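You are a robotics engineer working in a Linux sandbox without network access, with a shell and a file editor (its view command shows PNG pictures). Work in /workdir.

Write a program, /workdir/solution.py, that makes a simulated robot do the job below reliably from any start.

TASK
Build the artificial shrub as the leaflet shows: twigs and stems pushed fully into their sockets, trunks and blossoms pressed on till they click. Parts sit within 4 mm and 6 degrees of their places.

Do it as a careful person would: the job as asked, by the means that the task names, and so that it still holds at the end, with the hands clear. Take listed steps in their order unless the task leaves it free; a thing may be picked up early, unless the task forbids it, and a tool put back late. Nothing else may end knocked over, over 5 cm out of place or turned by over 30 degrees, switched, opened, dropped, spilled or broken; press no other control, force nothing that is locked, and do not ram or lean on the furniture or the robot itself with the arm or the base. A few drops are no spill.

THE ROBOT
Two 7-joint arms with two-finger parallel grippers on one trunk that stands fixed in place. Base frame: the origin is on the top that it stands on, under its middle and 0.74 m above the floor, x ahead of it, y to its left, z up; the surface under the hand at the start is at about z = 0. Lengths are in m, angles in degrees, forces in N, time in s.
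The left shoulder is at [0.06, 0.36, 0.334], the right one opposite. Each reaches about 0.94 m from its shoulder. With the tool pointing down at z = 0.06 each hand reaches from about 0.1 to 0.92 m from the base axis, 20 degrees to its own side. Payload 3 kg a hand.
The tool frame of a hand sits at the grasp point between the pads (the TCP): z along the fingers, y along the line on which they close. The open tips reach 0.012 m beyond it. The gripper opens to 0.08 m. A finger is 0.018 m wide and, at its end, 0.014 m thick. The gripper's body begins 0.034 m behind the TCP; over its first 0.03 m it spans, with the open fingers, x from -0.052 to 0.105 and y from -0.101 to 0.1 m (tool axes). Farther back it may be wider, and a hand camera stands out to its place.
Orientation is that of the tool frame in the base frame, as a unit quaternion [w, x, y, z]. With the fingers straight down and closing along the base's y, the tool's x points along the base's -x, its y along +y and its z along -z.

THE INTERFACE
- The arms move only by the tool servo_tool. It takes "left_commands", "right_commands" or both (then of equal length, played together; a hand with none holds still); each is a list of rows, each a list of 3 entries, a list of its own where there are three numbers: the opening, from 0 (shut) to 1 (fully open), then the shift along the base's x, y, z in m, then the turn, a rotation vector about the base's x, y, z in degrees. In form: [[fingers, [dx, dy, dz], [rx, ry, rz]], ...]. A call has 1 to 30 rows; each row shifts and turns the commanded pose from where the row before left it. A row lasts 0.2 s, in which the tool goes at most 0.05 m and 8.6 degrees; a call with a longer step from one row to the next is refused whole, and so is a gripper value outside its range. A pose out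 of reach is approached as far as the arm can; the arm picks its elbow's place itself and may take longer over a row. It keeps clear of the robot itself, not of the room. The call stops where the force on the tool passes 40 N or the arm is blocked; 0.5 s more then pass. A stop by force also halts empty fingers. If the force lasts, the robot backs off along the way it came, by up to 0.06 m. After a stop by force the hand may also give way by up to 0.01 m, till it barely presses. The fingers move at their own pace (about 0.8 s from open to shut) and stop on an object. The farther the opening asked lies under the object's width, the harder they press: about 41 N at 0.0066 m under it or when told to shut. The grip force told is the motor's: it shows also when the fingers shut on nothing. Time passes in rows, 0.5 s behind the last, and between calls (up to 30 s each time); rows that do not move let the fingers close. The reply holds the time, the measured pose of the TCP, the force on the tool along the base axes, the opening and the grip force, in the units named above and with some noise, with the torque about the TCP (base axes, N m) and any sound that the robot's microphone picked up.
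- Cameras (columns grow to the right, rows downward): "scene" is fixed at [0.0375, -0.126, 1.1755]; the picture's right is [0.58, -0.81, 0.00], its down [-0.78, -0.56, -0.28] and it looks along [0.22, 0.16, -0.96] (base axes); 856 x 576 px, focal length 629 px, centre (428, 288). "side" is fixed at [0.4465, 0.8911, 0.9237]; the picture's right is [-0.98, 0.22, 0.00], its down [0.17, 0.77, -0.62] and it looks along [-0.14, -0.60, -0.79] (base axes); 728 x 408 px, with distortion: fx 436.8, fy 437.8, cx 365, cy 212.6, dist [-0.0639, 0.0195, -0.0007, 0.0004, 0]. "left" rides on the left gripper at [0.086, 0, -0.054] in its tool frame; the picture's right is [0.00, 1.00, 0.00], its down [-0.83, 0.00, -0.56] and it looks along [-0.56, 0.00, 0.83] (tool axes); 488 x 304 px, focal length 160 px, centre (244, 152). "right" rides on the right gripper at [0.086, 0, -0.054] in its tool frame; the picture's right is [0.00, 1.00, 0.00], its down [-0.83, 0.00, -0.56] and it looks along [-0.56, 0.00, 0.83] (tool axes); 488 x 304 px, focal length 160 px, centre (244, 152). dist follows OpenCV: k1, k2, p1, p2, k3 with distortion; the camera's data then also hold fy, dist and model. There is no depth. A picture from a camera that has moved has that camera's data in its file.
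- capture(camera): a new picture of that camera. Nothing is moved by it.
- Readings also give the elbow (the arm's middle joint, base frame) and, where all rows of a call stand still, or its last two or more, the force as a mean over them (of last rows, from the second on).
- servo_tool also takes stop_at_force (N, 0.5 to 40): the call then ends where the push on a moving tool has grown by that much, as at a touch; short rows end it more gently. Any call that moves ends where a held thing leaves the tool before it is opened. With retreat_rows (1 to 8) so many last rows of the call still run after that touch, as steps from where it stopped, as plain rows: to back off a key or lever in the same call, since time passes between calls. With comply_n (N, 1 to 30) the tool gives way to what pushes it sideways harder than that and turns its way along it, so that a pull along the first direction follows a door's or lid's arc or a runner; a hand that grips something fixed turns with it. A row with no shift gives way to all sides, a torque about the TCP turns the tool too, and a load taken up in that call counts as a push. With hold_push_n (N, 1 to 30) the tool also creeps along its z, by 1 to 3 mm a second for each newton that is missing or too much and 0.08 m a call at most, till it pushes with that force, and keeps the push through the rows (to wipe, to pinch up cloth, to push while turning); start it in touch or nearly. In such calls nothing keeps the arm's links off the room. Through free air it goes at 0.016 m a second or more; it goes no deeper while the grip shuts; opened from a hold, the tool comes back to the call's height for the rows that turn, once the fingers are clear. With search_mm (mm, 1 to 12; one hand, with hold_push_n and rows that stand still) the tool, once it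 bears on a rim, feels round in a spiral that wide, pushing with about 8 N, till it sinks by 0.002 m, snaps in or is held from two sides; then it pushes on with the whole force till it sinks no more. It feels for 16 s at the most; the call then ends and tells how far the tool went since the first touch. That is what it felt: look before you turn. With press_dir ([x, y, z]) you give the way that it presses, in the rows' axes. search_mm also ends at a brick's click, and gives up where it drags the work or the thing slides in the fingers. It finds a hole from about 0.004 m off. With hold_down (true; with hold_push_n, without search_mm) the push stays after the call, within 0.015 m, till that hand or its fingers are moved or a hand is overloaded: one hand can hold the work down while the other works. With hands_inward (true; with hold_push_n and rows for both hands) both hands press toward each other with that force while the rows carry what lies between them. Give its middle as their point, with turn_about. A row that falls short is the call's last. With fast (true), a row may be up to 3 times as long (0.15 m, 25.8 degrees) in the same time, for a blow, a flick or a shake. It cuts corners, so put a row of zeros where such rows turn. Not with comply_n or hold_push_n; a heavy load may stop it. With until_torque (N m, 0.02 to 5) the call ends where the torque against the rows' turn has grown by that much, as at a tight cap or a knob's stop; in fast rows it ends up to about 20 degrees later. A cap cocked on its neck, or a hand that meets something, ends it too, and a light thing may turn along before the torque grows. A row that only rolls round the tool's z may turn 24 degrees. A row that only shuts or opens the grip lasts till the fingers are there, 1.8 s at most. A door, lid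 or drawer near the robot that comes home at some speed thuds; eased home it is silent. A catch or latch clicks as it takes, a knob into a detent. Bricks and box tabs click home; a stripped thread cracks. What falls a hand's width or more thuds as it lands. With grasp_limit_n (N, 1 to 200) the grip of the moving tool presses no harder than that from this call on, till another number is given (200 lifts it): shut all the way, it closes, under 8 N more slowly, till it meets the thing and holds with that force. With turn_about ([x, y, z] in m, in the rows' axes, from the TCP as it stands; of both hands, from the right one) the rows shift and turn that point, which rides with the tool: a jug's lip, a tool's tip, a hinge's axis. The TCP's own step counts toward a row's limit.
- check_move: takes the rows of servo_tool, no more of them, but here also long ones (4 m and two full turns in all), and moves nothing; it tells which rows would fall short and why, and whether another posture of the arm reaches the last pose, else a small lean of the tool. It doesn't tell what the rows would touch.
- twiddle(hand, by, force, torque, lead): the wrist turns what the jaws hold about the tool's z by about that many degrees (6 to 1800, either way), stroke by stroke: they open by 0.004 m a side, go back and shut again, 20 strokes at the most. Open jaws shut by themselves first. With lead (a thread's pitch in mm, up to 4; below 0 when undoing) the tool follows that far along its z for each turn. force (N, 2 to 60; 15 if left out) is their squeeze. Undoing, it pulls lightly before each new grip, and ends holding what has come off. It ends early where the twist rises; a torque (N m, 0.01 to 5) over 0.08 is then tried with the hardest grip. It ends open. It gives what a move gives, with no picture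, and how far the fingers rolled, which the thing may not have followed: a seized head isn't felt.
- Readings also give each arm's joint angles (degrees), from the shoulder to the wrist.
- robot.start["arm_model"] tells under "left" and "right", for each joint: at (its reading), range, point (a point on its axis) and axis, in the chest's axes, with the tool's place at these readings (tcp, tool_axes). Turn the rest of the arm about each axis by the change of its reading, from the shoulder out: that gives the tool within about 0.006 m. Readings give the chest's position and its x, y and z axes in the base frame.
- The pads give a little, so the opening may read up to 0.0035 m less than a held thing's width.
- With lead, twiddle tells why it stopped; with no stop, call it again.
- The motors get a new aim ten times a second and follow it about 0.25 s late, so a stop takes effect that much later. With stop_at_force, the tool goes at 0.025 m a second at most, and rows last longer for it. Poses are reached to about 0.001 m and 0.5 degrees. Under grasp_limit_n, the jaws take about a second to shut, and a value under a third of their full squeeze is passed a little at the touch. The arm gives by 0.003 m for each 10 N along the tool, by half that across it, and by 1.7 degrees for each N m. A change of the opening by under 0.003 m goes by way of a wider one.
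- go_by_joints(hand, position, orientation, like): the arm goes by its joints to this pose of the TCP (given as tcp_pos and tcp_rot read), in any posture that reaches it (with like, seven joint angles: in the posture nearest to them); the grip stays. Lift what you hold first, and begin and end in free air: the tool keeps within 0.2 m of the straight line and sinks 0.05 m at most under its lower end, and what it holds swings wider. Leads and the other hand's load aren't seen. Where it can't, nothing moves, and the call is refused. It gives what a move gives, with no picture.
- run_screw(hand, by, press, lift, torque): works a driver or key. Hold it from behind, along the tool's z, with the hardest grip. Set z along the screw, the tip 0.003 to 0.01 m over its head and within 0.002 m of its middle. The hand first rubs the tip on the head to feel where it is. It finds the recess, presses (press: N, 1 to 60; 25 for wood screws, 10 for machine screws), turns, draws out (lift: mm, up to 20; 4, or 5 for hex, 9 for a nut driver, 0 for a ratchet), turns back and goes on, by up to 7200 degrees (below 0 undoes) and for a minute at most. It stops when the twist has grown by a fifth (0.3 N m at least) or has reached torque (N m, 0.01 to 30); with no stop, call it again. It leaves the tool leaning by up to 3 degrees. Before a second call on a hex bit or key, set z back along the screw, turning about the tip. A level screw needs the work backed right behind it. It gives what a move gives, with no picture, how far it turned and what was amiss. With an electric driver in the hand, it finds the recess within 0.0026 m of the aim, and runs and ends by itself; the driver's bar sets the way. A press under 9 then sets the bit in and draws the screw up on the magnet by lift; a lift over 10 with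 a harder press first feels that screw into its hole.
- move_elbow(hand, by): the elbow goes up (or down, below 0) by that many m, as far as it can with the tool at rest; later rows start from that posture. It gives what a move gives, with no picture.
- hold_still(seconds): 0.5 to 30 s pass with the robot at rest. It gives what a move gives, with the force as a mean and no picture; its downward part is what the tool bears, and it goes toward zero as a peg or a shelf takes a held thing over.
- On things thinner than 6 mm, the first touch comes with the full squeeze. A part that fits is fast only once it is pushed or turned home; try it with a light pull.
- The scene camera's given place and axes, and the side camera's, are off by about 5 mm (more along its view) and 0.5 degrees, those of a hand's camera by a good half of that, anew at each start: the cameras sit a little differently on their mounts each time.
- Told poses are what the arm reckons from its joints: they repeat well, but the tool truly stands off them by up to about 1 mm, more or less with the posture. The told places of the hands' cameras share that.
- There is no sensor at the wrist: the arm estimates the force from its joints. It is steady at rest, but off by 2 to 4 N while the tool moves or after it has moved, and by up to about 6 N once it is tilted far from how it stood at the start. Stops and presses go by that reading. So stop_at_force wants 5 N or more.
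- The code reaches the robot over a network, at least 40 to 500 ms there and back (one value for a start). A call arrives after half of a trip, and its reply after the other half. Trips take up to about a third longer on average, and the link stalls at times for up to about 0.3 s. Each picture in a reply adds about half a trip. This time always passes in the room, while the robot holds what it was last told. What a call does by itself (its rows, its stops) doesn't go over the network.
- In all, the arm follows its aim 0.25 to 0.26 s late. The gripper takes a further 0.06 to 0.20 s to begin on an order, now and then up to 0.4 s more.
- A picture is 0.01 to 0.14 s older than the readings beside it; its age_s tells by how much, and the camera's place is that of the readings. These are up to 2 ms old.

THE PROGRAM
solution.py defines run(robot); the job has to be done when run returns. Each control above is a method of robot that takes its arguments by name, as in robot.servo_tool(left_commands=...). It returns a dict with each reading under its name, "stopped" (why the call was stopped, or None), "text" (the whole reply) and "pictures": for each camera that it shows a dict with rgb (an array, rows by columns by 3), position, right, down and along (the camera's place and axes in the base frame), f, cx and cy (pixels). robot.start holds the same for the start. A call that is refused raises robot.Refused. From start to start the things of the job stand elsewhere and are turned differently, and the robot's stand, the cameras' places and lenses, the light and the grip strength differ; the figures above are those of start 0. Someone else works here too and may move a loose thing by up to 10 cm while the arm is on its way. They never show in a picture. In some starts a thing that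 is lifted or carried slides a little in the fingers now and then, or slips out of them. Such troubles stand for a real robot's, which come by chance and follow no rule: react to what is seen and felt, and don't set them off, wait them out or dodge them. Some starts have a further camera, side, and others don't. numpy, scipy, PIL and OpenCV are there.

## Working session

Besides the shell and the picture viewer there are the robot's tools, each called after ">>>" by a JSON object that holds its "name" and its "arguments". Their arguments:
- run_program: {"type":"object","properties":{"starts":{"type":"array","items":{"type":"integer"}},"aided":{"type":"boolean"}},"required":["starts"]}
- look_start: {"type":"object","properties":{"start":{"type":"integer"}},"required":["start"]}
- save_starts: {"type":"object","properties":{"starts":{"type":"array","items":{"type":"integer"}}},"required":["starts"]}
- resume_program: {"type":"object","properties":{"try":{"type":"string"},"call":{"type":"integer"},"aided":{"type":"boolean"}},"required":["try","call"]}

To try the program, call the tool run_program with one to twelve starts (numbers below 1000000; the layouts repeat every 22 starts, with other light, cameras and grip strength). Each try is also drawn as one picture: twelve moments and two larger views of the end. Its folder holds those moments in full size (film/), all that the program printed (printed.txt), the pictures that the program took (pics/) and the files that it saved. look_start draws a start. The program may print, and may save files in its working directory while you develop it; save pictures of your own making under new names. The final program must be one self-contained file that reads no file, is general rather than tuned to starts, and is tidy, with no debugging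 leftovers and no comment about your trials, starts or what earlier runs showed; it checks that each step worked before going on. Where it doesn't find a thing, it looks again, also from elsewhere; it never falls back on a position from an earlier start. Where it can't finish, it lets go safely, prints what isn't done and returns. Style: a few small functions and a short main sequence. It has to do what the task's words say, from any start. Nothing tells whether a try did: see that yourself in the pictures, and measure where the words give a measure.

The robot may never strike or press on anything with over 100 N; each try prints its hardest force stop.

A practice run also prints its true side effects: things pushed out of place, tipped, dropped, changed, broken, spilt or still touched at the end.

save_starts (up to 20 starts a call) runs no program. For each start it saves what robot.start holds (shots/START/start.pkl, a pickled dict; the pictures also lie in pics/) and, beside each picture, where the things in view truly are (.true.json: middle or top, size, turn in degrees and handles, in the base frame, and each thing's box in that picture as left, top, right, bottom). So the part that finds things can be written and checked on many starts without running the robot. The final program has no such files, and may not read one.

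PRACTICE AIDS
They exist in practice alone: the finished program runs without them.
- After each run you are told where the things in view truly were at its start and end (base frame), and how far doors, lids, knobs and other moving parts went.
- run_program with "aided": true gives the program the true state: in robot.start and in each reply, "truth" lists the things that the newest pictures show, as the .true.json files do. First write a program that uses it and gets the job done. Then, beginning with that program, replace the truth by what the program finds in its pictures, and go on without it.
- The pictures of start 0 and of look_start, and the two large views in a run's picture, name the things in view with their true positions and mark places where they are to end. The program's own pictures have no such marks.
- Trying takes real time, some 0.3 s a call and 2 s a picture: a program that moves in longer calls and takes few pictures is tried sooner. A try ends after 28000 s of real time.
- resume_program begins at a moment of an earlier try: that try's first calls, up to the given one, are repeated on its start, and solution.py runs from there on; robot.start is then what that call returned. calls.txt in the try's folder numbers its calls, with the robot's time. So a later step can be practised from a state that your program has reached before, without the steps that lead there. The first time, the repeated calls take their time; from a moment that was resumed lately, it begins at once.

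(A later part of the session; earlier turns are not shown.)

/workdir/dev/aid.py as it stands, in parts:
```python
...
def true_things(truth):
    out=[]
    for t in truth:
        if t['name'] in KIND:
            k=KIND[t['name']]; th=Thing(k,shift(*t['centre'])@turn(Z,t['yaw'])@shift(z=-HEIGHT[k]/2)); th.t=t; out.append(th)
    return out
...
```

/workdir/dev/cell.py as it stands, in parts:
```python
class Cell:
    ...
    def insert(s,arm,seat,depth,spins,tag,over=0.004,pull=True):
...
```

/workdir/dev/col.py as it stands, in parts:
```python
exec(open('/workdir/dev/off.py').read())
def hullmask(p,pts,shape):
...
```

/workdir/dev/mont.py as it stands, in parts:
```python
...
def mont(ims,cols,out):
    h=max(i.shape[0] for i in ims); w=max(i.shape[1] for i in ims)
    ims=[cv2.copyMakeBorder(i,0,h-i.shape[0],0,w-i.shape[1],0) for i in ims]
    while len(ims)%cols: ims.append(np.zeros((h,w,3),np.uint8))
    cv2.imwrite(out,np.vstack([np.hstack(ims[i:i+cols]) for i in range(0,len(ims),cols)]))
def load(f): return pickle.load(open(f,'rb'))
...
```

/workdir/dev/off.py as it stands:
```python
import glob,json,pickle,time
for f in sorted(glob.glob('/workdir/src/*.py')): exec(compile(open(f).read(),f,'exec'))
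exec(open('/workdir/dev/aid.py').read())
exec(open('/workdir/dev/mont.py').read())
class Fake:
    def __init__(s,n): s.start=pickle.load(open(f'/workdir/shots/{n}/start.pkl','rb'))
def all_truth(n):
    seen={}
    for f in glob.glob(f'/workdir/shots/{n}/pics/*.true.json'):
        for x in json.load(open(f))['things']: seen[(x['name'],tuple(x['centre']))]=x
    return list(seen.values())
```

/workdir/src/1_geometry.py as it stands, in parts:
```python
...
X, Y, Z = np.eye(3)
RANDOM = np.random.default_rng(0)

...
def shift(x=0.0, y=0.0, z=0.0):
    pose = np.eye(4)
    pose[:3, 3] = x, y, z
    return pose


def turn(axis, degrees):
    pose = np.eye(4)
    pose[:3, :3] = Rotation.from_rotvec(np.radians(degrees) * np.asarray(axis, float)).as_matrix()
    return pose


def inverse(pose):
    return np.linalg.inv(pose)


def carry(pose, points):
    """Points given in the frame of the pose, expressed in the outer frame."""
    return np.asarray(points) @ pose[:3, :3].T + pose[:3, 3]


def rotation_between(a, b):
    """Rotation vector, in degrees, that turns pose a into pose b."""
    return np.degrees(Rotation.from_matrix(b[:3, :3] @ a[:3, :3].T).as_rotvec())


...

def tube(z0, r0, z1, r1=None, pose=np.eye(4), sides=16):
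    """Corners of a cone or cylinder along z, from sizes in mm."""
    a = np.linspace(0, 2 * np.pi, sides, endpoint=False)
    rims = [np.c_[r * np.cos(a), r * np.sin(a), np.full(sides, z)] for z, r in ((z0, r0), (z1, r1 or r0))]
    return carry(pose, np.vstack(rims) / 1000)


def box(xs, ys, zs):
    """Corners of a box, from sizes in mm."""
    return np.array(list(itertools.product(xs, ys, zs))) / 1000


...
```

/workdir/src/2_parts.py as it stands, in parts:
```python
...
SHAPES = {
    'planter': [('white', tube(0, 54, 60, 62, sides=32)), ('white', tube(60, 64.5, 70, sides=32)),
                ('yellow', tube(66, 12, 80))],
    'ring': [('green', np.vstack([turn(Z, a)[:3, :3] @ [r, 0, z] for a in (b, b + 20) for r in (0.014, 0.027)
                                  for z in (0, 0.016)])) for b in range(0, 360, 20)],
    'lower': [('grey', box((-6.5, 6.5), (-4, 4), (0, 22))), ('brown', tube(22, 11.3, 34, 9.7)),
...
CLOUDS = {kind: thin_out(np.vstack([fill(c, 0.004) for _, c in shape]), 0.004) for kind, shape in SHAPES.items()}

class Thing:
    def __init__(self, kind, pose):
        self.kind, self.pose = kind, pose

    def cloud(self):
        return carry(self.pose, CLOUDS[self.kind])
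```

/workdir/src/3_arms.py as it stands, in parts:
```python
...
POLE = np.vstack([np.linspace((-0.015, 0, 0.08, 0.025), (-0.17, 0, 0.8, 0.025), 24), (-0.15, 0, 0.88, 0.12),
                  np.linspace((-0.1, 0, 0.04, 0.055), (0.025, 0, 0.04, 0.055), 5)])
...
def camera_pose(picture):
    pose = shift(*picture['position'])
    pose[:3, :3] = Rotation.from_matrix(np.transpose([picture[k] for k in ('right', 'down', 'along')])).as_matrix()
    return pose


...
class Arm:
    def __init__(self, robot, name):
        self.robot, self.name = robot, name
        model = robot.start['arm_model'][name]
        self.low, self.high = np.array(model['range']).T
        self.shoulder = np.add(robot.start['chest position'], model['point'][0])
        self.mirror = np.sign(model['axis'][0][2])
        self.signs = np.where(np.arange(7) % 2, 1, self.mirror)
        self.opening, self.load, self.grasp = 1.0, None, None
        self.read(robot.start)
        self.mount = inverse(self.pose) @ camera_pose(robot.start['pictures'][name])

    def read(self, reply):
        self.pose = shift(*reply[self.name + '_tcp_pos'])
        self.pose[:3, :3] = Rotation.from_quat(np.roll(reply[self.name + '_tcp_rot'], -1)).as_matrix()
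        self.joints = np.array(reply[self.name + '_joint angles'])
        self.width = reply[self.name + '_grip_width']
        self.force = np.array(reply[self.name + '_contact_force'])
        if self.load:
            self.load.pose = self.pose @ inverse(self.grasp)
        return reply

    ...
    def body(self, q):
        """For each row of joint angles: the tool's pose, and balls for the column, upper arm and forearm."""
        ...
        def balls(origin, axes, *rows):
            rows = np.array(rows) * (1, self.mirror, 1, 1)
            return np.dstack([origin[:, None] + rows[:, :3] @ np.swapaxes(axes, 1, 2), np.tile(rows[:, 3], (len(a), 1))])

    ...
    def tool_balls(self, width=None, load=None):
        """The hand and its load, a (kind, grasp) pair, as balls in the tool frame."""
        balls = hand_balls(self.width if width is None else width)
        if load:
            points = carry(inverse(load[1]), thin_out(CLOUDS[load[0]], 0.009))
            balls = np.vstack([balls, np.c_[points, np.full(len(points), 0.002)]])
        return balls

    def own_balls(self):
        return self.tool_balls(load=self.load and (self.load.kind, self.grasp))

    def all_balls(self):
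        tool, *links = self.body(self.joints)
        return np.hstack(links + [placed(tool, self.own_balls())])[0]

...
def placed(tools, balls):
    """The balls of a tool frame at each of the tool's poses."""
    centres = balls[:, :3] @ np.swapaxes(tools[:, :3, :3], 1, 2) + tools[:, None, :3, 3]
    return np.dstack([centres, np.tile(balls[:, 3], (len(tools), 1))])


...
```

>>> {"name": "run_program", "arguments": {"starts": [7,20], "aided": true}}

```text
start 7: the program ran to its end; ended at 262 s after 157 calls; force stops 0; side effects: none; picture: runs/021_start7/film.png
truly, at the start (base frame, m): green moss ring middle [0.443, -0.117, 0.008], turned 105.0 degrees; leafy twig middle [0.536, 0.578, 0.076], turned -173.0 degrees; leafy twig middle [0.357, 0.456, 0.086], turned -52.0 degrees; leafy twig middle [0.459, 0.092, 0.076], turned 161.0 degrees; leafy twig middle [0.119, 0.139, 0.076], turned -28.0 degrees; flower stem middle [0.255, -0.119, 0.045], turned 156.0 degrees; flower stem middle [0.447, -0.02, 0.045], turned 104.0 degrees; flower stem middle [0.39, -0.303, 0.045], turned 100.0 degrees; long lower trunk middle [0.115, 0.491, 0.033], turned -40.0 degrees; short upper trunk middle [0.444, 0.203, 0.04], turned -66.0 degrees; pink camellia blossom middle [0.16, -0.254, 0.015], turned 45.0 degrees; pink camellia blossom middle [0.458, -0.214, 0.015], turned -90.0 degrees; pink camellia blossom middle [0.16, 0.036, 0.015], turned 98.0 degrees; leaflet middle [0.619, -0.202, 0.133], turned -92.0 degrees; twig block middle [0.351, 0.411, 0.013], turned -97.0 degrees; leaflet middle [0.896, 0.5, 0.133], turned 90.0 degrees
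truly, at the end (base frame, m): green moss ring middle [0.443, -0.117, 0.008], turned 105.0 degrees; leafy twig middle [0.536, 0.578, 0.076], turned -173.0 degrees; leafy twig middle [0.357, 0.456, 0.086], turned -52.0 degrees; leafy twig middle [0.459, 0.092, 0.076], turned 161.0 degrees; leafy twig middle [0.119, 0.139, 0.076], turned -28.0 degrees; flower stem middle [0.255, -0.119, 0.045], turned 156.0 degrees; flower stem middle [0.447, -0.02, 0.045], turned 104.0 degrees; flower stem middle [0.39, -0.303, 0.045], turned 100.0 degrees; long lower trunk middle [0.115, 0.491, 0.033], turned -40.0 degrees; short upper trunk middle [0.444, 0.203, 0.04], turned -66.0 degrees; pink camellia blossom middle [0.16, -0.254, 0.015], turned 45.0 degrees; pink camellia blossom middle [0.458, -0.214, 0.015], turned -90.0 degrees; pink camellia blossom middle [0.16, 0.036, 0.015], turned 98.0 degrees
 124.  38.  78.  63.] [ 0.0001 -0.0001 -0.    ] [0.06]
off left [-22.1  -4.7  13.2 124.4  37.6  77.8  62.9] [-24.   1. -16. 121.  36.  76.  81.] [-36.   1.  -4. 121.  36.  76.  81.] [-0.0003  0.0003 -0.0003] [0.027]
off right [-64.4  -9.    0.4 123.7  16.1  99.1  -2.2] [-65.   3.  29. 117.   4. 102.  -3.] [-50.   3.  13. 117.   5. 102.  -4.] [ 0.0002  0.0008 -0.0004] [0.028]
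off right [ 19.7 -33.5  24.5 146.8  22.5  90.4  37.2] [  4.  -2.  24. 122.  14.  94.  37.] [ 10.  -2.  19. 122.  14.  94.  37.] [-0.0001  0.0004  0.    ] [0.031]
survey 28.045644760131836
off left [-29.9 -11.9   7.  135.7   4.7  58.9  22.9] [ 22.   3.  21. 130. -17.  77.  -7.] [ 13.   4.  31. 130. -17.  77.  -7.] [ 0.0002  0.0007 -0.0002] [0.073]
off left [ 16.4  -8.7  -7.7 159.2  50.   52.1 -26.8] [ 17.  -4.  36. 153. -22.  52.  53.] [ 23.  -4.  30. 153. -22.  52.  53.] [ 0.0001 -0.0001  0.0001] [0.044]
off left [  60.7   -2.4  -16.6  141.1  147.7  -14.3 -136.5] [  74.   -6.  -18.  141.   42.   49. -162.] [  65.   -6.  -10.  141.   43.   50. -163.] [-0.0002 -0.0002 -0.0003] [0.155]
off left [124.7 -18.5 -93.5 151.5  15.   70.1 -41.9] [ 117.  -21. -121.  129.    1.   78. -122.] [ 112.  -24. -116.  129.   -2.   78. -119.] [0.0004 0.0004 0.0001] [0.081]
off left [ 112.2  -24.3 -116.   128.7   -2.4   77.9 -118.8] [ 141.  -26. -123.  127.  -12.   67. -151.] [ 136.  -30. -118.  127.  -17.   68. -148.] [-0.0004  0.0009 -0.0001] [0.027]
off left [ 136.2   -1.9  -96.2  117.6  112.1    4.1 -142.2] [ 142.    6. -109.  154.  128.    4. -123.] [ 137.   10. -103.  156.  123.    8. -115.] [-0.0001  0.0013 -0.0002] [0.062]
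off left [ 72.3  18.2 -63.9 145.8 -39.1  28.2  79.1] [ -24.  -29.  -24.  167. -152.  -21.  109.] [ -29.  -29.  -21.  168. -146.  -23.  101.] [-0.0001 -0.0006  0.0004] [0.037]
off left [-32.3  27.4 -27.5 128.   74.6  83.6  61.1] [-27.   2.   3. 132. -37.  56.  66.] [-22.   2.  -3. 132. -36.  56.  65.] [-0.0002 -0.0002  0.0002] [0.064]
off left [-21.9   2.2  -2.7 132.1 -36.5  55.7  65.3] [-21.   4.  14. 139. -60.  44.  61.] [-13.   4.   5. 139. -60.  44.  61.] [-0.     -0.0002  0.0002] [0.067]
off right [ -85.2  -27.4  125.   106.9   -7.6   56.8 -159.8] [-100.   -9.  139.  142. -143.    7. -139.] [ -95.  -10.  134.  142. -146.    6. -135.] [0.0005 0.0005 0.0004] [0.058]
off right [-71.2 -23.8 113.4 138.7  76.7   7.3 -22.3] [-55.  -3. 127. 150. -34.  57.  89.] [-50.  -3. 121. 150. -34.  56.  89.] [-0.0003  0.0003 -0.    ] [0.06]
no free way for the right arm
all 144.56231427192688 54

start 20: the program ran to its end; ended at 312 s after 171 calls; force stops 0; side effects: none; picture: runs/021_start20/film.png
truly, at the start (base frame, m): green moss ring middle [0.142, -0.578, 0.008], turned -39.0 degrees; leafy twig middle [0.345, 0.287, 0.076], turned 62.0 degrees; leafy twig middle [0.597, 0.161, 0.076], turned -141.0 degrees; leafy twig middle [0.407, 0.034, 0.076], turned -9.0 degrees; leafy twig middle [0.14, -0.094, 0.076], turned -100.0 degrees; flower stem middle [0.336, -0.367, 0.045], turned -175.0 degrees; flower stem middle [0.108, -0.215, 0.045], turned 164.0 degrees; flower stem middle [0.392, -0.458, 0.032], turned 149.0 degrees; long lower trunk middle [0.111, 0.187, 0.022], turned -112.0 degrees; short upper trunk middle [0.308, 0.11, 0.04], turned 66.0 degrees; pink camellia blossom middle [0.206, -0.253, 0.015], turned -11.0 degrees;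 pink camellia blossom middle [0.281, -0.453, 0.015], turned -123.0 degrees; pink camellia blossom middle [0.356, -0.602, 0.015], turned 5.0 degrees; leaflet middle [0.578, -0.363, 0.133], turned -90.0 degrees; stem block middle [0.4, -0.385, 0.013], turned -73.0 degrees; weighted white planter middle [0.32, -0.15, 0.04], turned -90.0 degrees
truly, at the end (base frame, m): green moss ring middle [0.142, -0.578, 0.008], turned -39.0 degrees; leafy twig middle [0.345, 0.287, 0.076], turned 62.0 degrees; leafy twig middle [0.597, 0.161, 0.076], turned -141.0 degrees; leafy twig middle [0.407, 0.034, 0.076], turned -9.0 degrees; leafy twig middle [0.14, -0.094, 0.076], turned -100.0 degrees; flower stem middle [0.336, -0.367, 0.045], turned -175.0 degrees; flower stem middle [0.152, -0.24, 0.017], turned 128.0 degrees; flower stem middle [0.392, -0.458, 0.032], turned 149.0 degrees; long lower trunk middle [0.111, 0.187, 0.022], turned -112.0 degrees; short upper trunk middle [0.308, 0.11, 0.04], turned 66.0 degrees; pink camellia blossom middle [0.206, -0.253, 0.015], turned -11.0 degrees; pink camellia blossom middle [0.281, -0.453, 0.015], turned -123.0 degrees; pink camellia blossom middle [0.356, -0.602, 0.015], turned 5.0 degrees
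  149.1   27.9   95.3 -103.4] [ -33.  -61.   85.  166.   71.  101. -127.] [ -32.  -55.   84.  166.   69.   96. -125.] [-0.0002 -0.      0.0002] [0.018]
off left [-50.2 -25.8  46.6 152.   75.8  91.9 -88.8] [-113.  -33.   81.  157.   67.   94.  -63.] [-111.  -28.   80.  158.   64.   90.  -61.] [-0.0003 -0.     -0.0007] [0.07]
off right [ 54.5  -8.8 -20.9 145.4  44.9  36.2   7.6] [ 106.  -32.  -76.  157.  145.  -17. -103.] [106. -33. -74. 158. 138. -17. -96.] [-0.0002 -0.0004  0.0001] [0.027]
off right [147.9  40.4 -94.2 161.9  45.8  80.3  40.7] [ 94.  12. -59. 123.  55.  86.  25.] [ 89.  11. -54. 123.  54.  85.  26.] [ 0.0005  0.0001 -0.0003] [0.116]
off right [  71.1  -26.4   54.4   62.9  -73.7   51.9 -153.6] [  81.  -24.   -6.   57.  -84.   88. -152.] [  76.  -24.   -5.   57.  -81.   86. -152.] [ 0.0007 -0.0003 -0.0003] [0.139]
off right [  -8.3   12.4   61.3  110.7  -62.9   63.4 -159.7] [ -88.   23.  124.  171.  -32.   58. -171.] [ -84.   26.  119.  170.  -36.   60. -168.] [-0.0002  0.0003  0.0006] [0.032]
off right [ -84.1   25.9  118.9  170.5  -36.1   60.1 -168. ] [ -82.   30.  112.  160.    9.   40. -167.] [ -79.   33.  109.  160.    3.   40. -163.] [ 0.0002 -0.0002  0.    ] [0.07]
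off right [ -79.2   32.7  108.8  159.7    2.9   40.2 -163.2] [ -53.   34.   92.  146.  121.  -14. -179.] [ -54.   35.   94.  147.  114.  -14. -171.] [0.0001 0.0006 0.0005] [0.07]
off right [ -53.7   35.4   94.   147.3  113.7  -14.3 -171.3] [ -62.   34.   74.  153.  160.  -29. -199.] [ -65.   38.   78.  155.  151.  -30. -188.] [ 0.0002 -0.0003  0.    ] [0.023]
off right [ -63.8  -10.3   55.7  153.9   20.5   62.5 -175. ] [-112.  -53.   84.  165.   71.   86. -183.] [-111.  -46.   82.  165.   68.   80. -181.] [-0.0003  0.0005  0.    ] [0.03]
off right [-121.5   -8.6   85.9  157.4  -38.9   48.5 -190.1] [-122.    5.  112.  150.  -30.   59. -189.] [-114.    8.  104.  150.  -32.   60. -187.] [ 0.0001  0.0004 -0.0001] [0.05]
off right [-120.    26.9  104.   163.5  -50.5   64.3 -179.2] [-125.   31.  104.  158.    6.   43. -169.] [-124.   34.  102.  158.    0.   43. -164.] [0.0001 0.0005 0.0006] [0.063]
off right [-123.8   34.2  102.1  157.8    0.1   42.6 -164.2] [-128.   43.   88.  154.  141.  -12. -151.] [-129.   43.   91.  156.  131.  -12. -139.] [-0.0001  0.0003  0.0002] [0.025]
off right [-115.3    8.9   38.6  152.     8.5   57.1 -103.5] [-107.    7.   52.  155.  -18.   59. -119.] [-100.    6.   46.  156.  -17.   59. -120.] [0.0005 0.0004 0.0002] [0.059]
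all 180.85293817520142 54
```

```bash
cd /workdir && python3 - <<'E'
exec(open('dev/off.py').read())
D=load('runs/021_start20/data.pkl')
for i,p in enumerate(D['shots']):
    s=[(t['centre'],t['tilt']) for t in p['truth'] if t['name']=='flower stem' and t['centre'][0]<.2]
    if i>30: print(i,p['arm'],p['tag'],p['tool'][p['arm']][:3,3].round(3),p['joints'][p['arm']],s)
E
grep -c . runs/021_start20/printed.txt; grep -v "^off" runs/021_start20/printed.txt
```

```text
31 left twig [0.349 0.404 0.159] [-110.9  -28.1   79.7  157.7   64.4   89.5  -61.3] [([0.108, -0.215, 0.045], 0)]
32 left twig [0.4   0.184 0.16 ] [-99.6 -26.  134.2 124.4  -2.8  86.1 -99.2] [([0.108, -0.215, 0.045], 0)]
33 right pot [ 0.352 -0.12   0.126] [ 33.8  12.7   6.3 134.7  -3.1  68.3  -2.6] [([0.108, -0.215, 0.045], 0)]
34 right pot [ 0.361 -0.116  0.187] [ 36.7  -1.2   6.3 141.3 -10.6  63.1  89.2] [([0.108, -0.215, 0.045], 0)]
35 right pot [ 0.304 -0.187  0.148] [105.7 -33.3 -74.  158.1 138.5 -16.8 -95.5] [([0.108, -0.215, 0.045], 0)]
36 right pot [ 0.379 -0.161  0.203] [ 88.6 -20.3 -65.4 148.8   2.1  55.3 -53.2] [([0.108, -0.215, 0.045], 0)]
37 right pot [ 0.404 -0.12   0.218] [  91.6  -12.4  -57.5  142.8   -9.5   54.7 -158. ] [([0.108, -0.215, 0.045], 0)]
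38 right twig [ 0.16  -0.15   0.208] [  62.3  -27.1  -23.3  166.7 -156.5  -26.  -179.3] [([0.108, -0.215, 0.045], 0)]
39 right twig [ 0.224 -0.091  0.193] [ 66.6 -13.  -23.  155.2  26.3  64.5 -83.2] [([0.108, -0.215, 0.045], 0)]
40 right stem [ 0.188 -0.202  0.118] [147.9  40.4 -94.2 161.9  45.8  80.3  40.7] [([0.152, -0.24, 0.017], 72)]
41 right stem [ 0.02  -0.187  0.103] [ 31.5  29.5  81.  160.8 -43.8  82.4 -58.9] [([0.152, -0.24, 0.017], 72)]
42 right blossom [ 0.216 -0.234  0.115] [ -84.1   25.9  118.9  170.5  -36.1   60.1 -168. ] [([0.152, -0.24, 0.017], 72)]
43 right blossom [ 0.251 -0.263  0.106] [ -65.3   38.2   78.5  154.7  150.6  -30.4 -188.1] [([0.152, -0.24, 0.017], 72)]
44 right stem [ 0.349 -0.309  0.137] [ -52.9   -7.4   74.8  154.4  -14.7   60.6 -140.8] [([0.152, -0.24, 0.017], 72)]
45 right stem [ 0.361 -0.382  0.151] [ -63.8  -10.3   55.7  153.9   20.5   62.5 -175. ] [([0.152, -0.24, 0.017], 72)]
46 right blossom [ 0.281 -0.474  0.115] [-111.3  -46.4   81.8  165.    67.9   80.1 -181.2] [([0.152, -0.24, 0.017], 72)]
47 right blossom [ 0.3   -0.442  0.114] [-120.    26.9  104.   163.5  -50.5   64.3 -179.2] [([0.152, -0.24, 0.017], 72)]
48 right stem [ 0.351 -0.502  0.124] [-129.2   43.4   91.1  155.8  131.4  -11.8 -139.2] [([0.152, -0.24, 0.017], 72)]
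49 right stem [ 0.41  -0.515  0.124] [-105.8   18.1   67.9  147.4   21.4   47.8  -74.6] [([0.152, -0.24, 0.017], 72)]
50 right ring [ 0.165 -0.628  0.093] [-115.3    8.9   38.6  152.     8.5   57.1 -103.5] [([0.152, -0.24, 0.017], 72)]
51 right ring [ 0.197 -0.584  0.094] [-100.     6.2   46.   155.5  -17.4   58.6 -119.9] [([0.152, -0.24, 0.017], 72)]
52 right blossom [ 0.323 -0.646  0.101] [-94.3   7.1  37.8 154.2  70.3  35.2 -82.8] [([0.152, -0.24, 0.017], 72)]
53 right blossom [ 0.356 -0.623  0.114] [ -97.9   15.    48.1  141.8   10.4   51.5 -146.6] [([0.152, -0.24, 0.017], 72)]
22
survey 27.156498432159424
all 180.85293817520142 54
```

```bash
cd /workdir && cat > src/4_vision.py <<'E'
# ---------------------------------------------------------------- seeing

def ramp(value, low, high):
    return np.clip((value - low) / (high - low), 0, 1)


def sample(image, pixels):
    pixels = np.asarray(pixels, np.float32) - 0.5
    return cv2.remap(image, pixels[..., 0], pixels[..., 1], cv2.INTER_LINEAR, borderMode=cv2.BORDER_REPLICATE)


class View:
    """A picture of a hand's camera, with where the robot was when it was taken."""

    def __init__(self, picture, arm, arms):
        self.arm, self.focal = arm, picture['f']
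        self.centre = np.array([picture['cx'], picture['cy']])
        self.tools = {a: a.pose for a in arms}
        self.camera = Frame(np.eye(4), arm.camera)
        self.image = picture['rgb'].astype(np.float32)
        self.size = np.array(self.image.shape[1::-1])
        self.balls = np.vstack([POLE] + [a.all_balls(loaded=False) for a in arms])
        self.logs = np.log(cv2.GaussianBlur(self.image, (0, 0), 0.6) + 6)
        self.colours = None

    def project(self, points):
        """Pixels and depths of points."""
        local = carry(inverse(self.camera.at(self)), points)
        return self.centre + self.focal * local[..., :2] / np.maximum(local[..., 2:], 0.005), local[..., 2]

    def inside(self, pixels, depth):
        return (depth > 0.02) & (pixels > 3).all(-1) & (pixels < self.size - 3).all(-1)

    def table_logs(self):
        """The colours seen where the middle of the table lies."""
        pixels, depth = self.project(np.mgrid[0.15:0.5:0.01, -0.45:0.45:0.01, 0:1].reshape(3, -1).T)
        return self.logs[tuple(pixels[self.inside(pixels, depth)].astype(int).T[::-1])]

    def colour(self, name):
        """How much each pixel looks like this colour, judged against the grey of the table."""
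        if self.colours is None:
            red, green, blue = np.moveaxis(self.logs - self.arm.grey, 2, 0)
            u, v, light = red - green, blue - green, (red + green + blue) / 3
            warm = ramp(np.minimum(u, -v), 0.04, 0.13)
            self.colours = {'green': ramp(-u - 0.35 * v, 0.08, 0.24), 'pink': ramp(u + v, 0.2, 0.45), 'warm': warm,
                            'brown': warm * ramp(light, -0.15, -0.55), 'wood': warm * ramp(light, -0.9, -0.4),
                            'yellow': ramp(-v, 0.2, 0.5)}
            self.colours['grey'] = 1 - np.max([self.colours[c] for c in ('green', 'pink', 'warm')], axis=0)
            self.colours['print'] = np.clip((cv2.GaussianBlur(light, (0, 0), 5) - light) * 5, -1, 1)
        return self.colours[name].astype(np.float32)

    def draw(self, things):
        """The pieces of the things from far to near, and a double-size map of which one each pixel shows."""
        pieces = []
        for thing in things:
            pixels, depth = self.project(carry(thing.at(self), CORNERS[thing.kind]))
            if not self.inside(pixels, depth).any():
                continue
            for (colour, corners), end in zip(SHAPES[thing.kind], ENDS[thing.kind]):
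                own = np.s_[end - len(corners):end]
                if depth[own].min() > 0.012:
                    hull = cv2.convexHull(pixels[own].astype(np.float32), returnPoints=False)[:, 0]
                    pieces.append((depth[own].max(), thing, colour, corners[hull], pixels[own][hull]))
        pixels, depth = self.project(self.balls[:, :3])
        radii = self.focal * (self.balls[:, 3] + 0.002) / np.maximum(depth, 0.01)
        for i in np.flatnonzero((depth > 1.2 * self.balls[:, 3]) & (np.abs(pixels - self.centre) < self.centre + radii[:, None]).all(1)):
            pieces.append((depth[i], None, 'robot', None, pixels[i] + radii[i] * CIRCLE))
        pieces.sort(key=lambda piece: -piece[0])
        labels = np.full(2 * self.size[::-1], -1, np.int16)
        for i, piece in enumerate(pieces):
            cv2.fillConvexPoly(labels, np.round(piece[4] * 16 - 4).astype(np.int32), i, shift=3)
        return pieces, labels

    def outlines(self, wanted, things):
        """For each wanted thing, its visible outline: points in its frame, normals in the picture, and colours."""
        pieces, labels = self.draw(things)
        colours = np.array([piece[2] for piece in pieces] + ['table'])
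        found = {}
        for i, (_, thing, colour, corners, pixels) in enumerate(pieces):
            if thing not in wanted:
                continue
            sides = np.roll(pixels, -1, 0) - pixels
            lengths = np.linalg.norm(sides, axis=1) + 1e-9
            at = np.interp(np.arange(0.7, lengths.sum(), 1.5), np.r_[0, lengths.cumsum()], np.arange(len(sides) + 1))
            side, part = at.astype(int), at[:, None] % 1
            points = corners[side] + part * (np.roll(corners, -1, 0) - corners)[side]
            normals = (sides[:, ::-1] * (1, -1) / lengths[:, None])[side]
            where, depth = self.project(carry(thing.at(self), points))
            shown = self.inside(where, depth)
            within, beyond, farther = (labels[tuple(((where + d * normals) * 2 * shown[:, None]).astype(int).T[::-1])]
                                       for d in (-0.7, 0.7, 1.8))
            shown &= (colours[within] == colour) & (beyond < i)
            for label in (beyond, farther):
                shown &= (colours[label] != colour) & (colours[label] != 'robot')
            found.setdefault((thing, colour), []).append(np.c_[points, normals][shown])
        return [(thing, colour, np.vstack(rows)) for (thing, colour), rows in found.items() if sum(map(len, rows))]

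    def edges(self, pixels, normals, colour, reach):
        """How far along each normal the edge of a patch of this colour lies, and how plain it is."""
        offsets = np.arange(-reach - 2, reach + 2.1, 0.5)
        lines = pixels[:, None] + offsets[:, None] * normals[:, None]
        aside = 0.7 * normals[:, None, ::-1] * (1, -1)
        values = (sample(self.image, lines + aside) + sample(self.image, lines - aside)) / 2
        alike = sample(self.colour('warm' if colour in ('brown', 'wood') else colour), lines)
        step = values[:, 5:-3] - values[:, 3:-5]
        contrast = np.linalg.norm(step, axis=2)
        score = contrast / (values[:, :-8] + values[:, 8:] + 50).mean(2)
        score *= (0.15 + alike[:, 1:-7]) * (1.3 - alike[:, 7:-1]) * np.exp(-0.5 * (offsets[4:-4] / reach) ** 2)
        if colour in ('brown', 'green'):
            score *= np.where(step.sum(2) > 0, 1, 0.3)
        peak = (contrast[:, 1:-1] >= contrast[:, :-2]) & (contrast[:, 1:-1] > contrast[:, 2:])
        score = score[:, 1:-1] * peak
        row, best = np.arange(len(score)), score.argmax(1)
        before, top, after = (contrast[row, best + k] for k in range(3))
        fraction = np.clip((before - after) / (before - 2 * top + after - 1e-6) / 2, -0.5, 0.5)
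        return offsets[5:-5][best] + fraction / 2, ramp(score[row, best], 0.02, 0.16)


def fit(views, wanted, things, free, reaches=(6, 4, 3, 2, 2)):
    """Move the free frames till the outlines of the wanted things lie on the edges in the views.

    free gives, for each frame, how far it may be off along and about its own axes, in mm and degrees.
    Returns the share of the outline that has an edge on it, and each frame's covariance.
    """
    free = {**{view.camera: (0.4, 0.1) for view in views}, **free}
    spread = np.concatenate([np.r_[np.ones(3) * mm / 1000, np.ones(3) * np.radians(deg)] for mm, deg in free.values()])
    slots = {frame: np.s_[6 * i:6 * i + 6] for i, frame in enumerate(free)}
    moved = np.zeros(len(spread))
    for reach in reaches:
        rows, misses, weights = [np.empty((0, len(spread)))], [[]], [[]]
        for view in views:
            eye = view.camera.at(view)
            for thing, colour, outline in view.outlines(wanted, things):
                points, normals = carry(thing.at(view), outline[:, :3]), outline[:, 3:]
                pixels, depth = view.project(points)
                miss, weight = view.edges(pixels, normals, colour, reach)
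                slope = np.c_[normals * view.focal, -(normals * (pixels - view.centre)).sum(1)] / depth[:, None] @ eye[:3, :3].T
                row = np.zeros((len(points), len(spread)))
                for sign, start in ((1, thing), (-1, view.camera)):
                    for frame in start.chain():
                        if frame in slots:
                            pose = frame.at(view)
                            row[:, slots[frame]] += sign * np.hstack([slope @ pose[:3, :3],
                                                                      np.cross(points - pose[:3, 3], slope) @ pose[:3, :3]])
                rows.append(row * spread)
                misses.append(miss)
                weights.append(weight)
        rows, misses, weights = np.vstack(rows), np.concatenate(misses), np.concatenate(weights)
        step = np.zeros(len(spread))
        for width in (2, 1, 0.5, 0.35):
            weighted = rows.T * weights / (1 + ((misses - rows @ step) / (width * reach)) ** 2) ** 2
            normal = weighted @ rows + np.eye(len(spread))
            step = np.linalg.solve(normal, weighted @ misses - moved)
        moved += step
        for frame, slot in slots.items():
            twist = (step * spread)[slot]
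            frame.local = frame.local @ shift(*twist[:3]) @ turn(twist[3:], np.degrees(1))
    covariance = np.linalg.inv(normal) * spread * spread[:, None]
    share = (weights * (np.abs(misses - rows @ step) < 0.9)).sum() / max(len(weights), 1)
    return share, {frame: covariance[slot, slot] for frame, slot in slots.items()}


E
python3 - <<'E'
s=open('/workdir/src/1_geometry.py').read()
s=s.replace('''def tube(z0,''','''class Frame:
    """A pose that rides on a parent frame."""

    def __init__(self, local, parent=None):
        self.local, self.parent = local, parent

    def at(self, view=None):
        """The pose in the base frame: now, or when the view was taken."""
        return self.parent.at(view) @ self.local if self.parent else self.local

    def chain(self):
        return [self] + (self.parent.chain() if self.parent else [])


def tube(z0,''').replace("RANDOM = ","CIRCLE = np.array([(np.cos(a), np.sin(a)) for a in np.radians(np.arange(0, 360, 30))])\nRANDOM = ")
open('/workdir/src/1_geometry.py','w').write(s)
s=open('/workdir/src/2_parts.py').read()
s=s[:s.index('class Thing')].rstrip()+'''
CORNERS = {kind: np.vstack([corners for _, corners in shape]) for kind, shape in SHAPES.items()}
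ENDS = {kind: np.cumsum([len(corners) for _, corners in shape]) for kind, shape in SHAPES.items()}


class Thing(Frame):
    def __init__(self, kind, local, parent=None):
        super().__init__(local, parent)
        self.kind = kind

    def cloud(self):
        return carry(self.at(), CLOUDS[self.kind])


'''
s=s.replace("'white'","'grey'")
s=s.replace("""    'planter': [('grey', tube(0, 54, 60, 62, sides=32)), ('grey', tube(60, 64.5, 70, sides=32)),
                ('yellow', tube(66, 12, 80))],
    'ring': [('green', np.vstack([turn(Z, a)[:3, :3] @ [r, 0, z] for a in (b, b + 20) for r in (0.014, 0.027)
                                  for z in (0, 0.016)])) for b in range(0, 360, 20)],""",
"""    'planter': [('grey', tube(0, 54, 60, 62, sides=32)), ('brown', tube(65.9, 58.5, 66, sides=32)),
                ('yellow', tube(66, 12, 80))] + [('grey', piece) for piece in hoop([(58.5, 66), (58.5, 70), (64.5, 70), (64.5, 60)], 32)],
    'ring': [('green', piece) for piece in hoop([(14, 0), (14, 16), (27, 16), (27, 0)], 16)],""")
open('/workdir/src/2_parts.py','w').write(s)
s=open('/workdir/src/1_geometry.py').read()
s=s.replace('''def box(xs''','''def hoop(section, count):
    """Convex pieces of a ring with this section of (radius, height) corners in mm."""
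    corners = np.insert(np.array(section) / 1000, 1, 0, axis=1)
    return [np.vstack([carry(turn(Z, 360 * k / count), corners) for k in (i, i + 1)]) for i in range(count)]


def box(xs''')
open('/workdir/src/1_geometry.py','w').write(s)
s=open('/workdir/src/3_arms.py').read()
s=s.replace("        self.opening, self.load, self.grasp = 1.0, None, None\n","        self.opening, self.load, self.grey = 1.0, None, None\n")
s=s.replace("        self.mount = inverse(self.pose) @ camera_pose(robot.start['pictures'][name])\n","""        self.camera = Frame(inverse(self.pose) @ camera_pose(robot.start['pictures'][name]), self)

    def at(self, view=None):
        return view.tools[self] if view else self.pose

    def chain(self):
        return []
""")
s=s.replace("""        if self.load:
            self.load.pose = self.pose @ inverse(self.grasp)
""","")
s=s.replace("""        return self.tool_balls(load=self.load and (self.load.kind, self.grasp))

    def all_balls(self):
        tool, *links = self.body(self.joints)
        return np.hstack(links + [placed(tool, self.own_balls())])[0]""","""        return self.tool_balls(load=self.load and (self.load.kind, inverse(self.load.local)))

    def all_balls(self, loaded=True):
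        hand = placed(self.pose[None], self.own_balls() if loaded else self.tool_balls())
        return np.hstack([*self.body(self.joints)[1:], hand])[0]""")
open('/workdir/src/3_arms.py','w').write(s)
s=open('/workdir/dev/aid.py').read()
open('/workdir/dev/aid.py','w').write(s+"Thing.pose=property(lambda s:s.at())\n")
E
cat > dev/vis.py <<'E'
exec(open('/workdir/dev/off.py').read())
class Data:
    def __init__(s,run):
        D=load(f'/workdir/runs/{run}/data.pkl'); r=Fake(0); r.start=D['start']; s.arms={n:Arm(r,n) for n in('left','right')}; s.views=[]; s.truth=[t for t in D['truth'] if t['centre'][0]<.72]
        for p in D['shots']:
            for n,a in s.arms.items(): a.joints,a.pose,a.width=p['joints'][n],p['tool'][n],p['width'][n]
            v=View(p,s.arms[p['arm']],list(s.arms.values())); v.p=p; v.tag=p['tag']; s.views.append(v)
        for a in s.arms.values(): a.grey=np.median(np.vstack([v.table_logs() for v in s.views if v.arm is a and v.tag=='survey']),0)
        s.things=true_things(s.truth); s.pot=[t for t in s.things if t.kind=='planter'][0]
    def tagged(s,*tags): return [v for v in s.views if v.tag in tags]
def overlay(v,wanted,things,centre=None,half=45,k=5,gamma=.6,edges=True):
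    c=v.project(carry(wanted[0].at(v),CORNERS[wanted[0].kind].mean(0)) if centre is None else centre)[0]
    o=np.round(c-half); M=np.array([[k,0,-k*(o[0]-.5)-.5],[0,k,-k*(o[1]-.5)-.5]])
    im=cv2.warpAffine((255*(v.image[...,::-1]/255)**gamma).astype(np.uint8),M,(2*half*k,)*2,flags=cv2.INTER_CUBIC)
    for th,col,ol in v.outlines(wanted,things):
        px,_=v.project(carry(th.at(v),ol[:,:3])); m,w=v.edges(px,ol[:,3:],col,2)
        for p,n,mm,ww in zip(px,ol[:,3:],m,w):
            cv2.circle(im,tuple(((p-o)*k).astype(int)),1,(255,255,0),-1)
            if edges and ww>.3: cv2.line(im,tuple(((p-o)*k).astype(int)),tuple(((p+n*mm-o)*k).astype(int)),(0,0,255),1)
    return im
def twist(a,b):
    d=inverse(a)@b; return np.r_[d[:3,3]*1000,rotation_between(np.eye(4),d)].round(2)
E
cat > dev/v1.py <<'E'
exec(open('/workdir/dev/vis.py').read())
for run in('020_start0','021_start7','021_start20'):
    d=Data(run); old={a:a.camera.local.copy() for a in d.arms.values()}; p0=d.pot.local.copy(); t=time.time()
    up=[t for t in d.things if t.t['tilt']==0]
    sh,cov=fit(d.tagged('pot','survey'),[d.pot],up,{d.pot:((3,3,.01),.001),**{a.camera:(4,.5) for a in old}},(10,8,6,4,3,2,2,2))
    print(run,'%.2f %.1fs'%(sh,time.time()-t),'pot',twist(p0,d.pot.local)[:3])
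    for a in old: print('  ',a.name,twist(old[a],a.camera.local),(np.sqrt(np.diag(cov[a.camera]))*np.r_[[1000]*3,[57]*3]).round(2))
    print('   view errors',np.array([twist(np.eye(4),v.camera.local) for v in d.tagged('pot')]).std(0))
mont([overlay(v,[d.pot],up,half=80,k=3) for v in d.tagged('pot')[:6]],3,'/workdir/tmp/a.png')
E
python3 dev/v1.py
```

```text
020_start0 0.51 2.9s pot [-0.36  1.07  0.  ]
   left [ 1.55  2.86 11.79  0.32  0.33 -0.31] [0.45 0.47 0.25 0.09 0.08 0.1 ]
   right [-1.4   3.03  3.04  0.81  0.41  0.14] [0.44 0.43 0.23 0.1  0.1  0.09]
   view errors [0.3508 0.4901 0.4057 0.1123 0.0862 0.0244]
021_start7 0.49 2.6s pot [-0.11  0.41  0.  ]
   left [-1.25  1.74 11.19  0.35  0.38  0.24] [0.39 0.39 0.21 0.08 0.08 0.09]
   right [-0.25  4.58  8.34  1.02  0.3   0.21] [0.38 0.39 0.22 0.09 0.08 0.08]
   view errors [0.2322 0.5971 0.4414 0.1211 0.075  0.0271]
021_start20 0.47 2.7s pot [0.29 1.03 0.  ]
   left [ 5.16  3.1   5.69  0.59 -0.48  0.  ] [0.42 0.46 0.23 0.1  0.09 0.09]
   right [-1.86 -1.32  6.17  0.31 -0.01  0.58] [0.43 0.38 0.22 0.07 0.09 0.09]
   view errors [0.3501 0.5018 0.406  0.1247 0.0904 0.0271]
```

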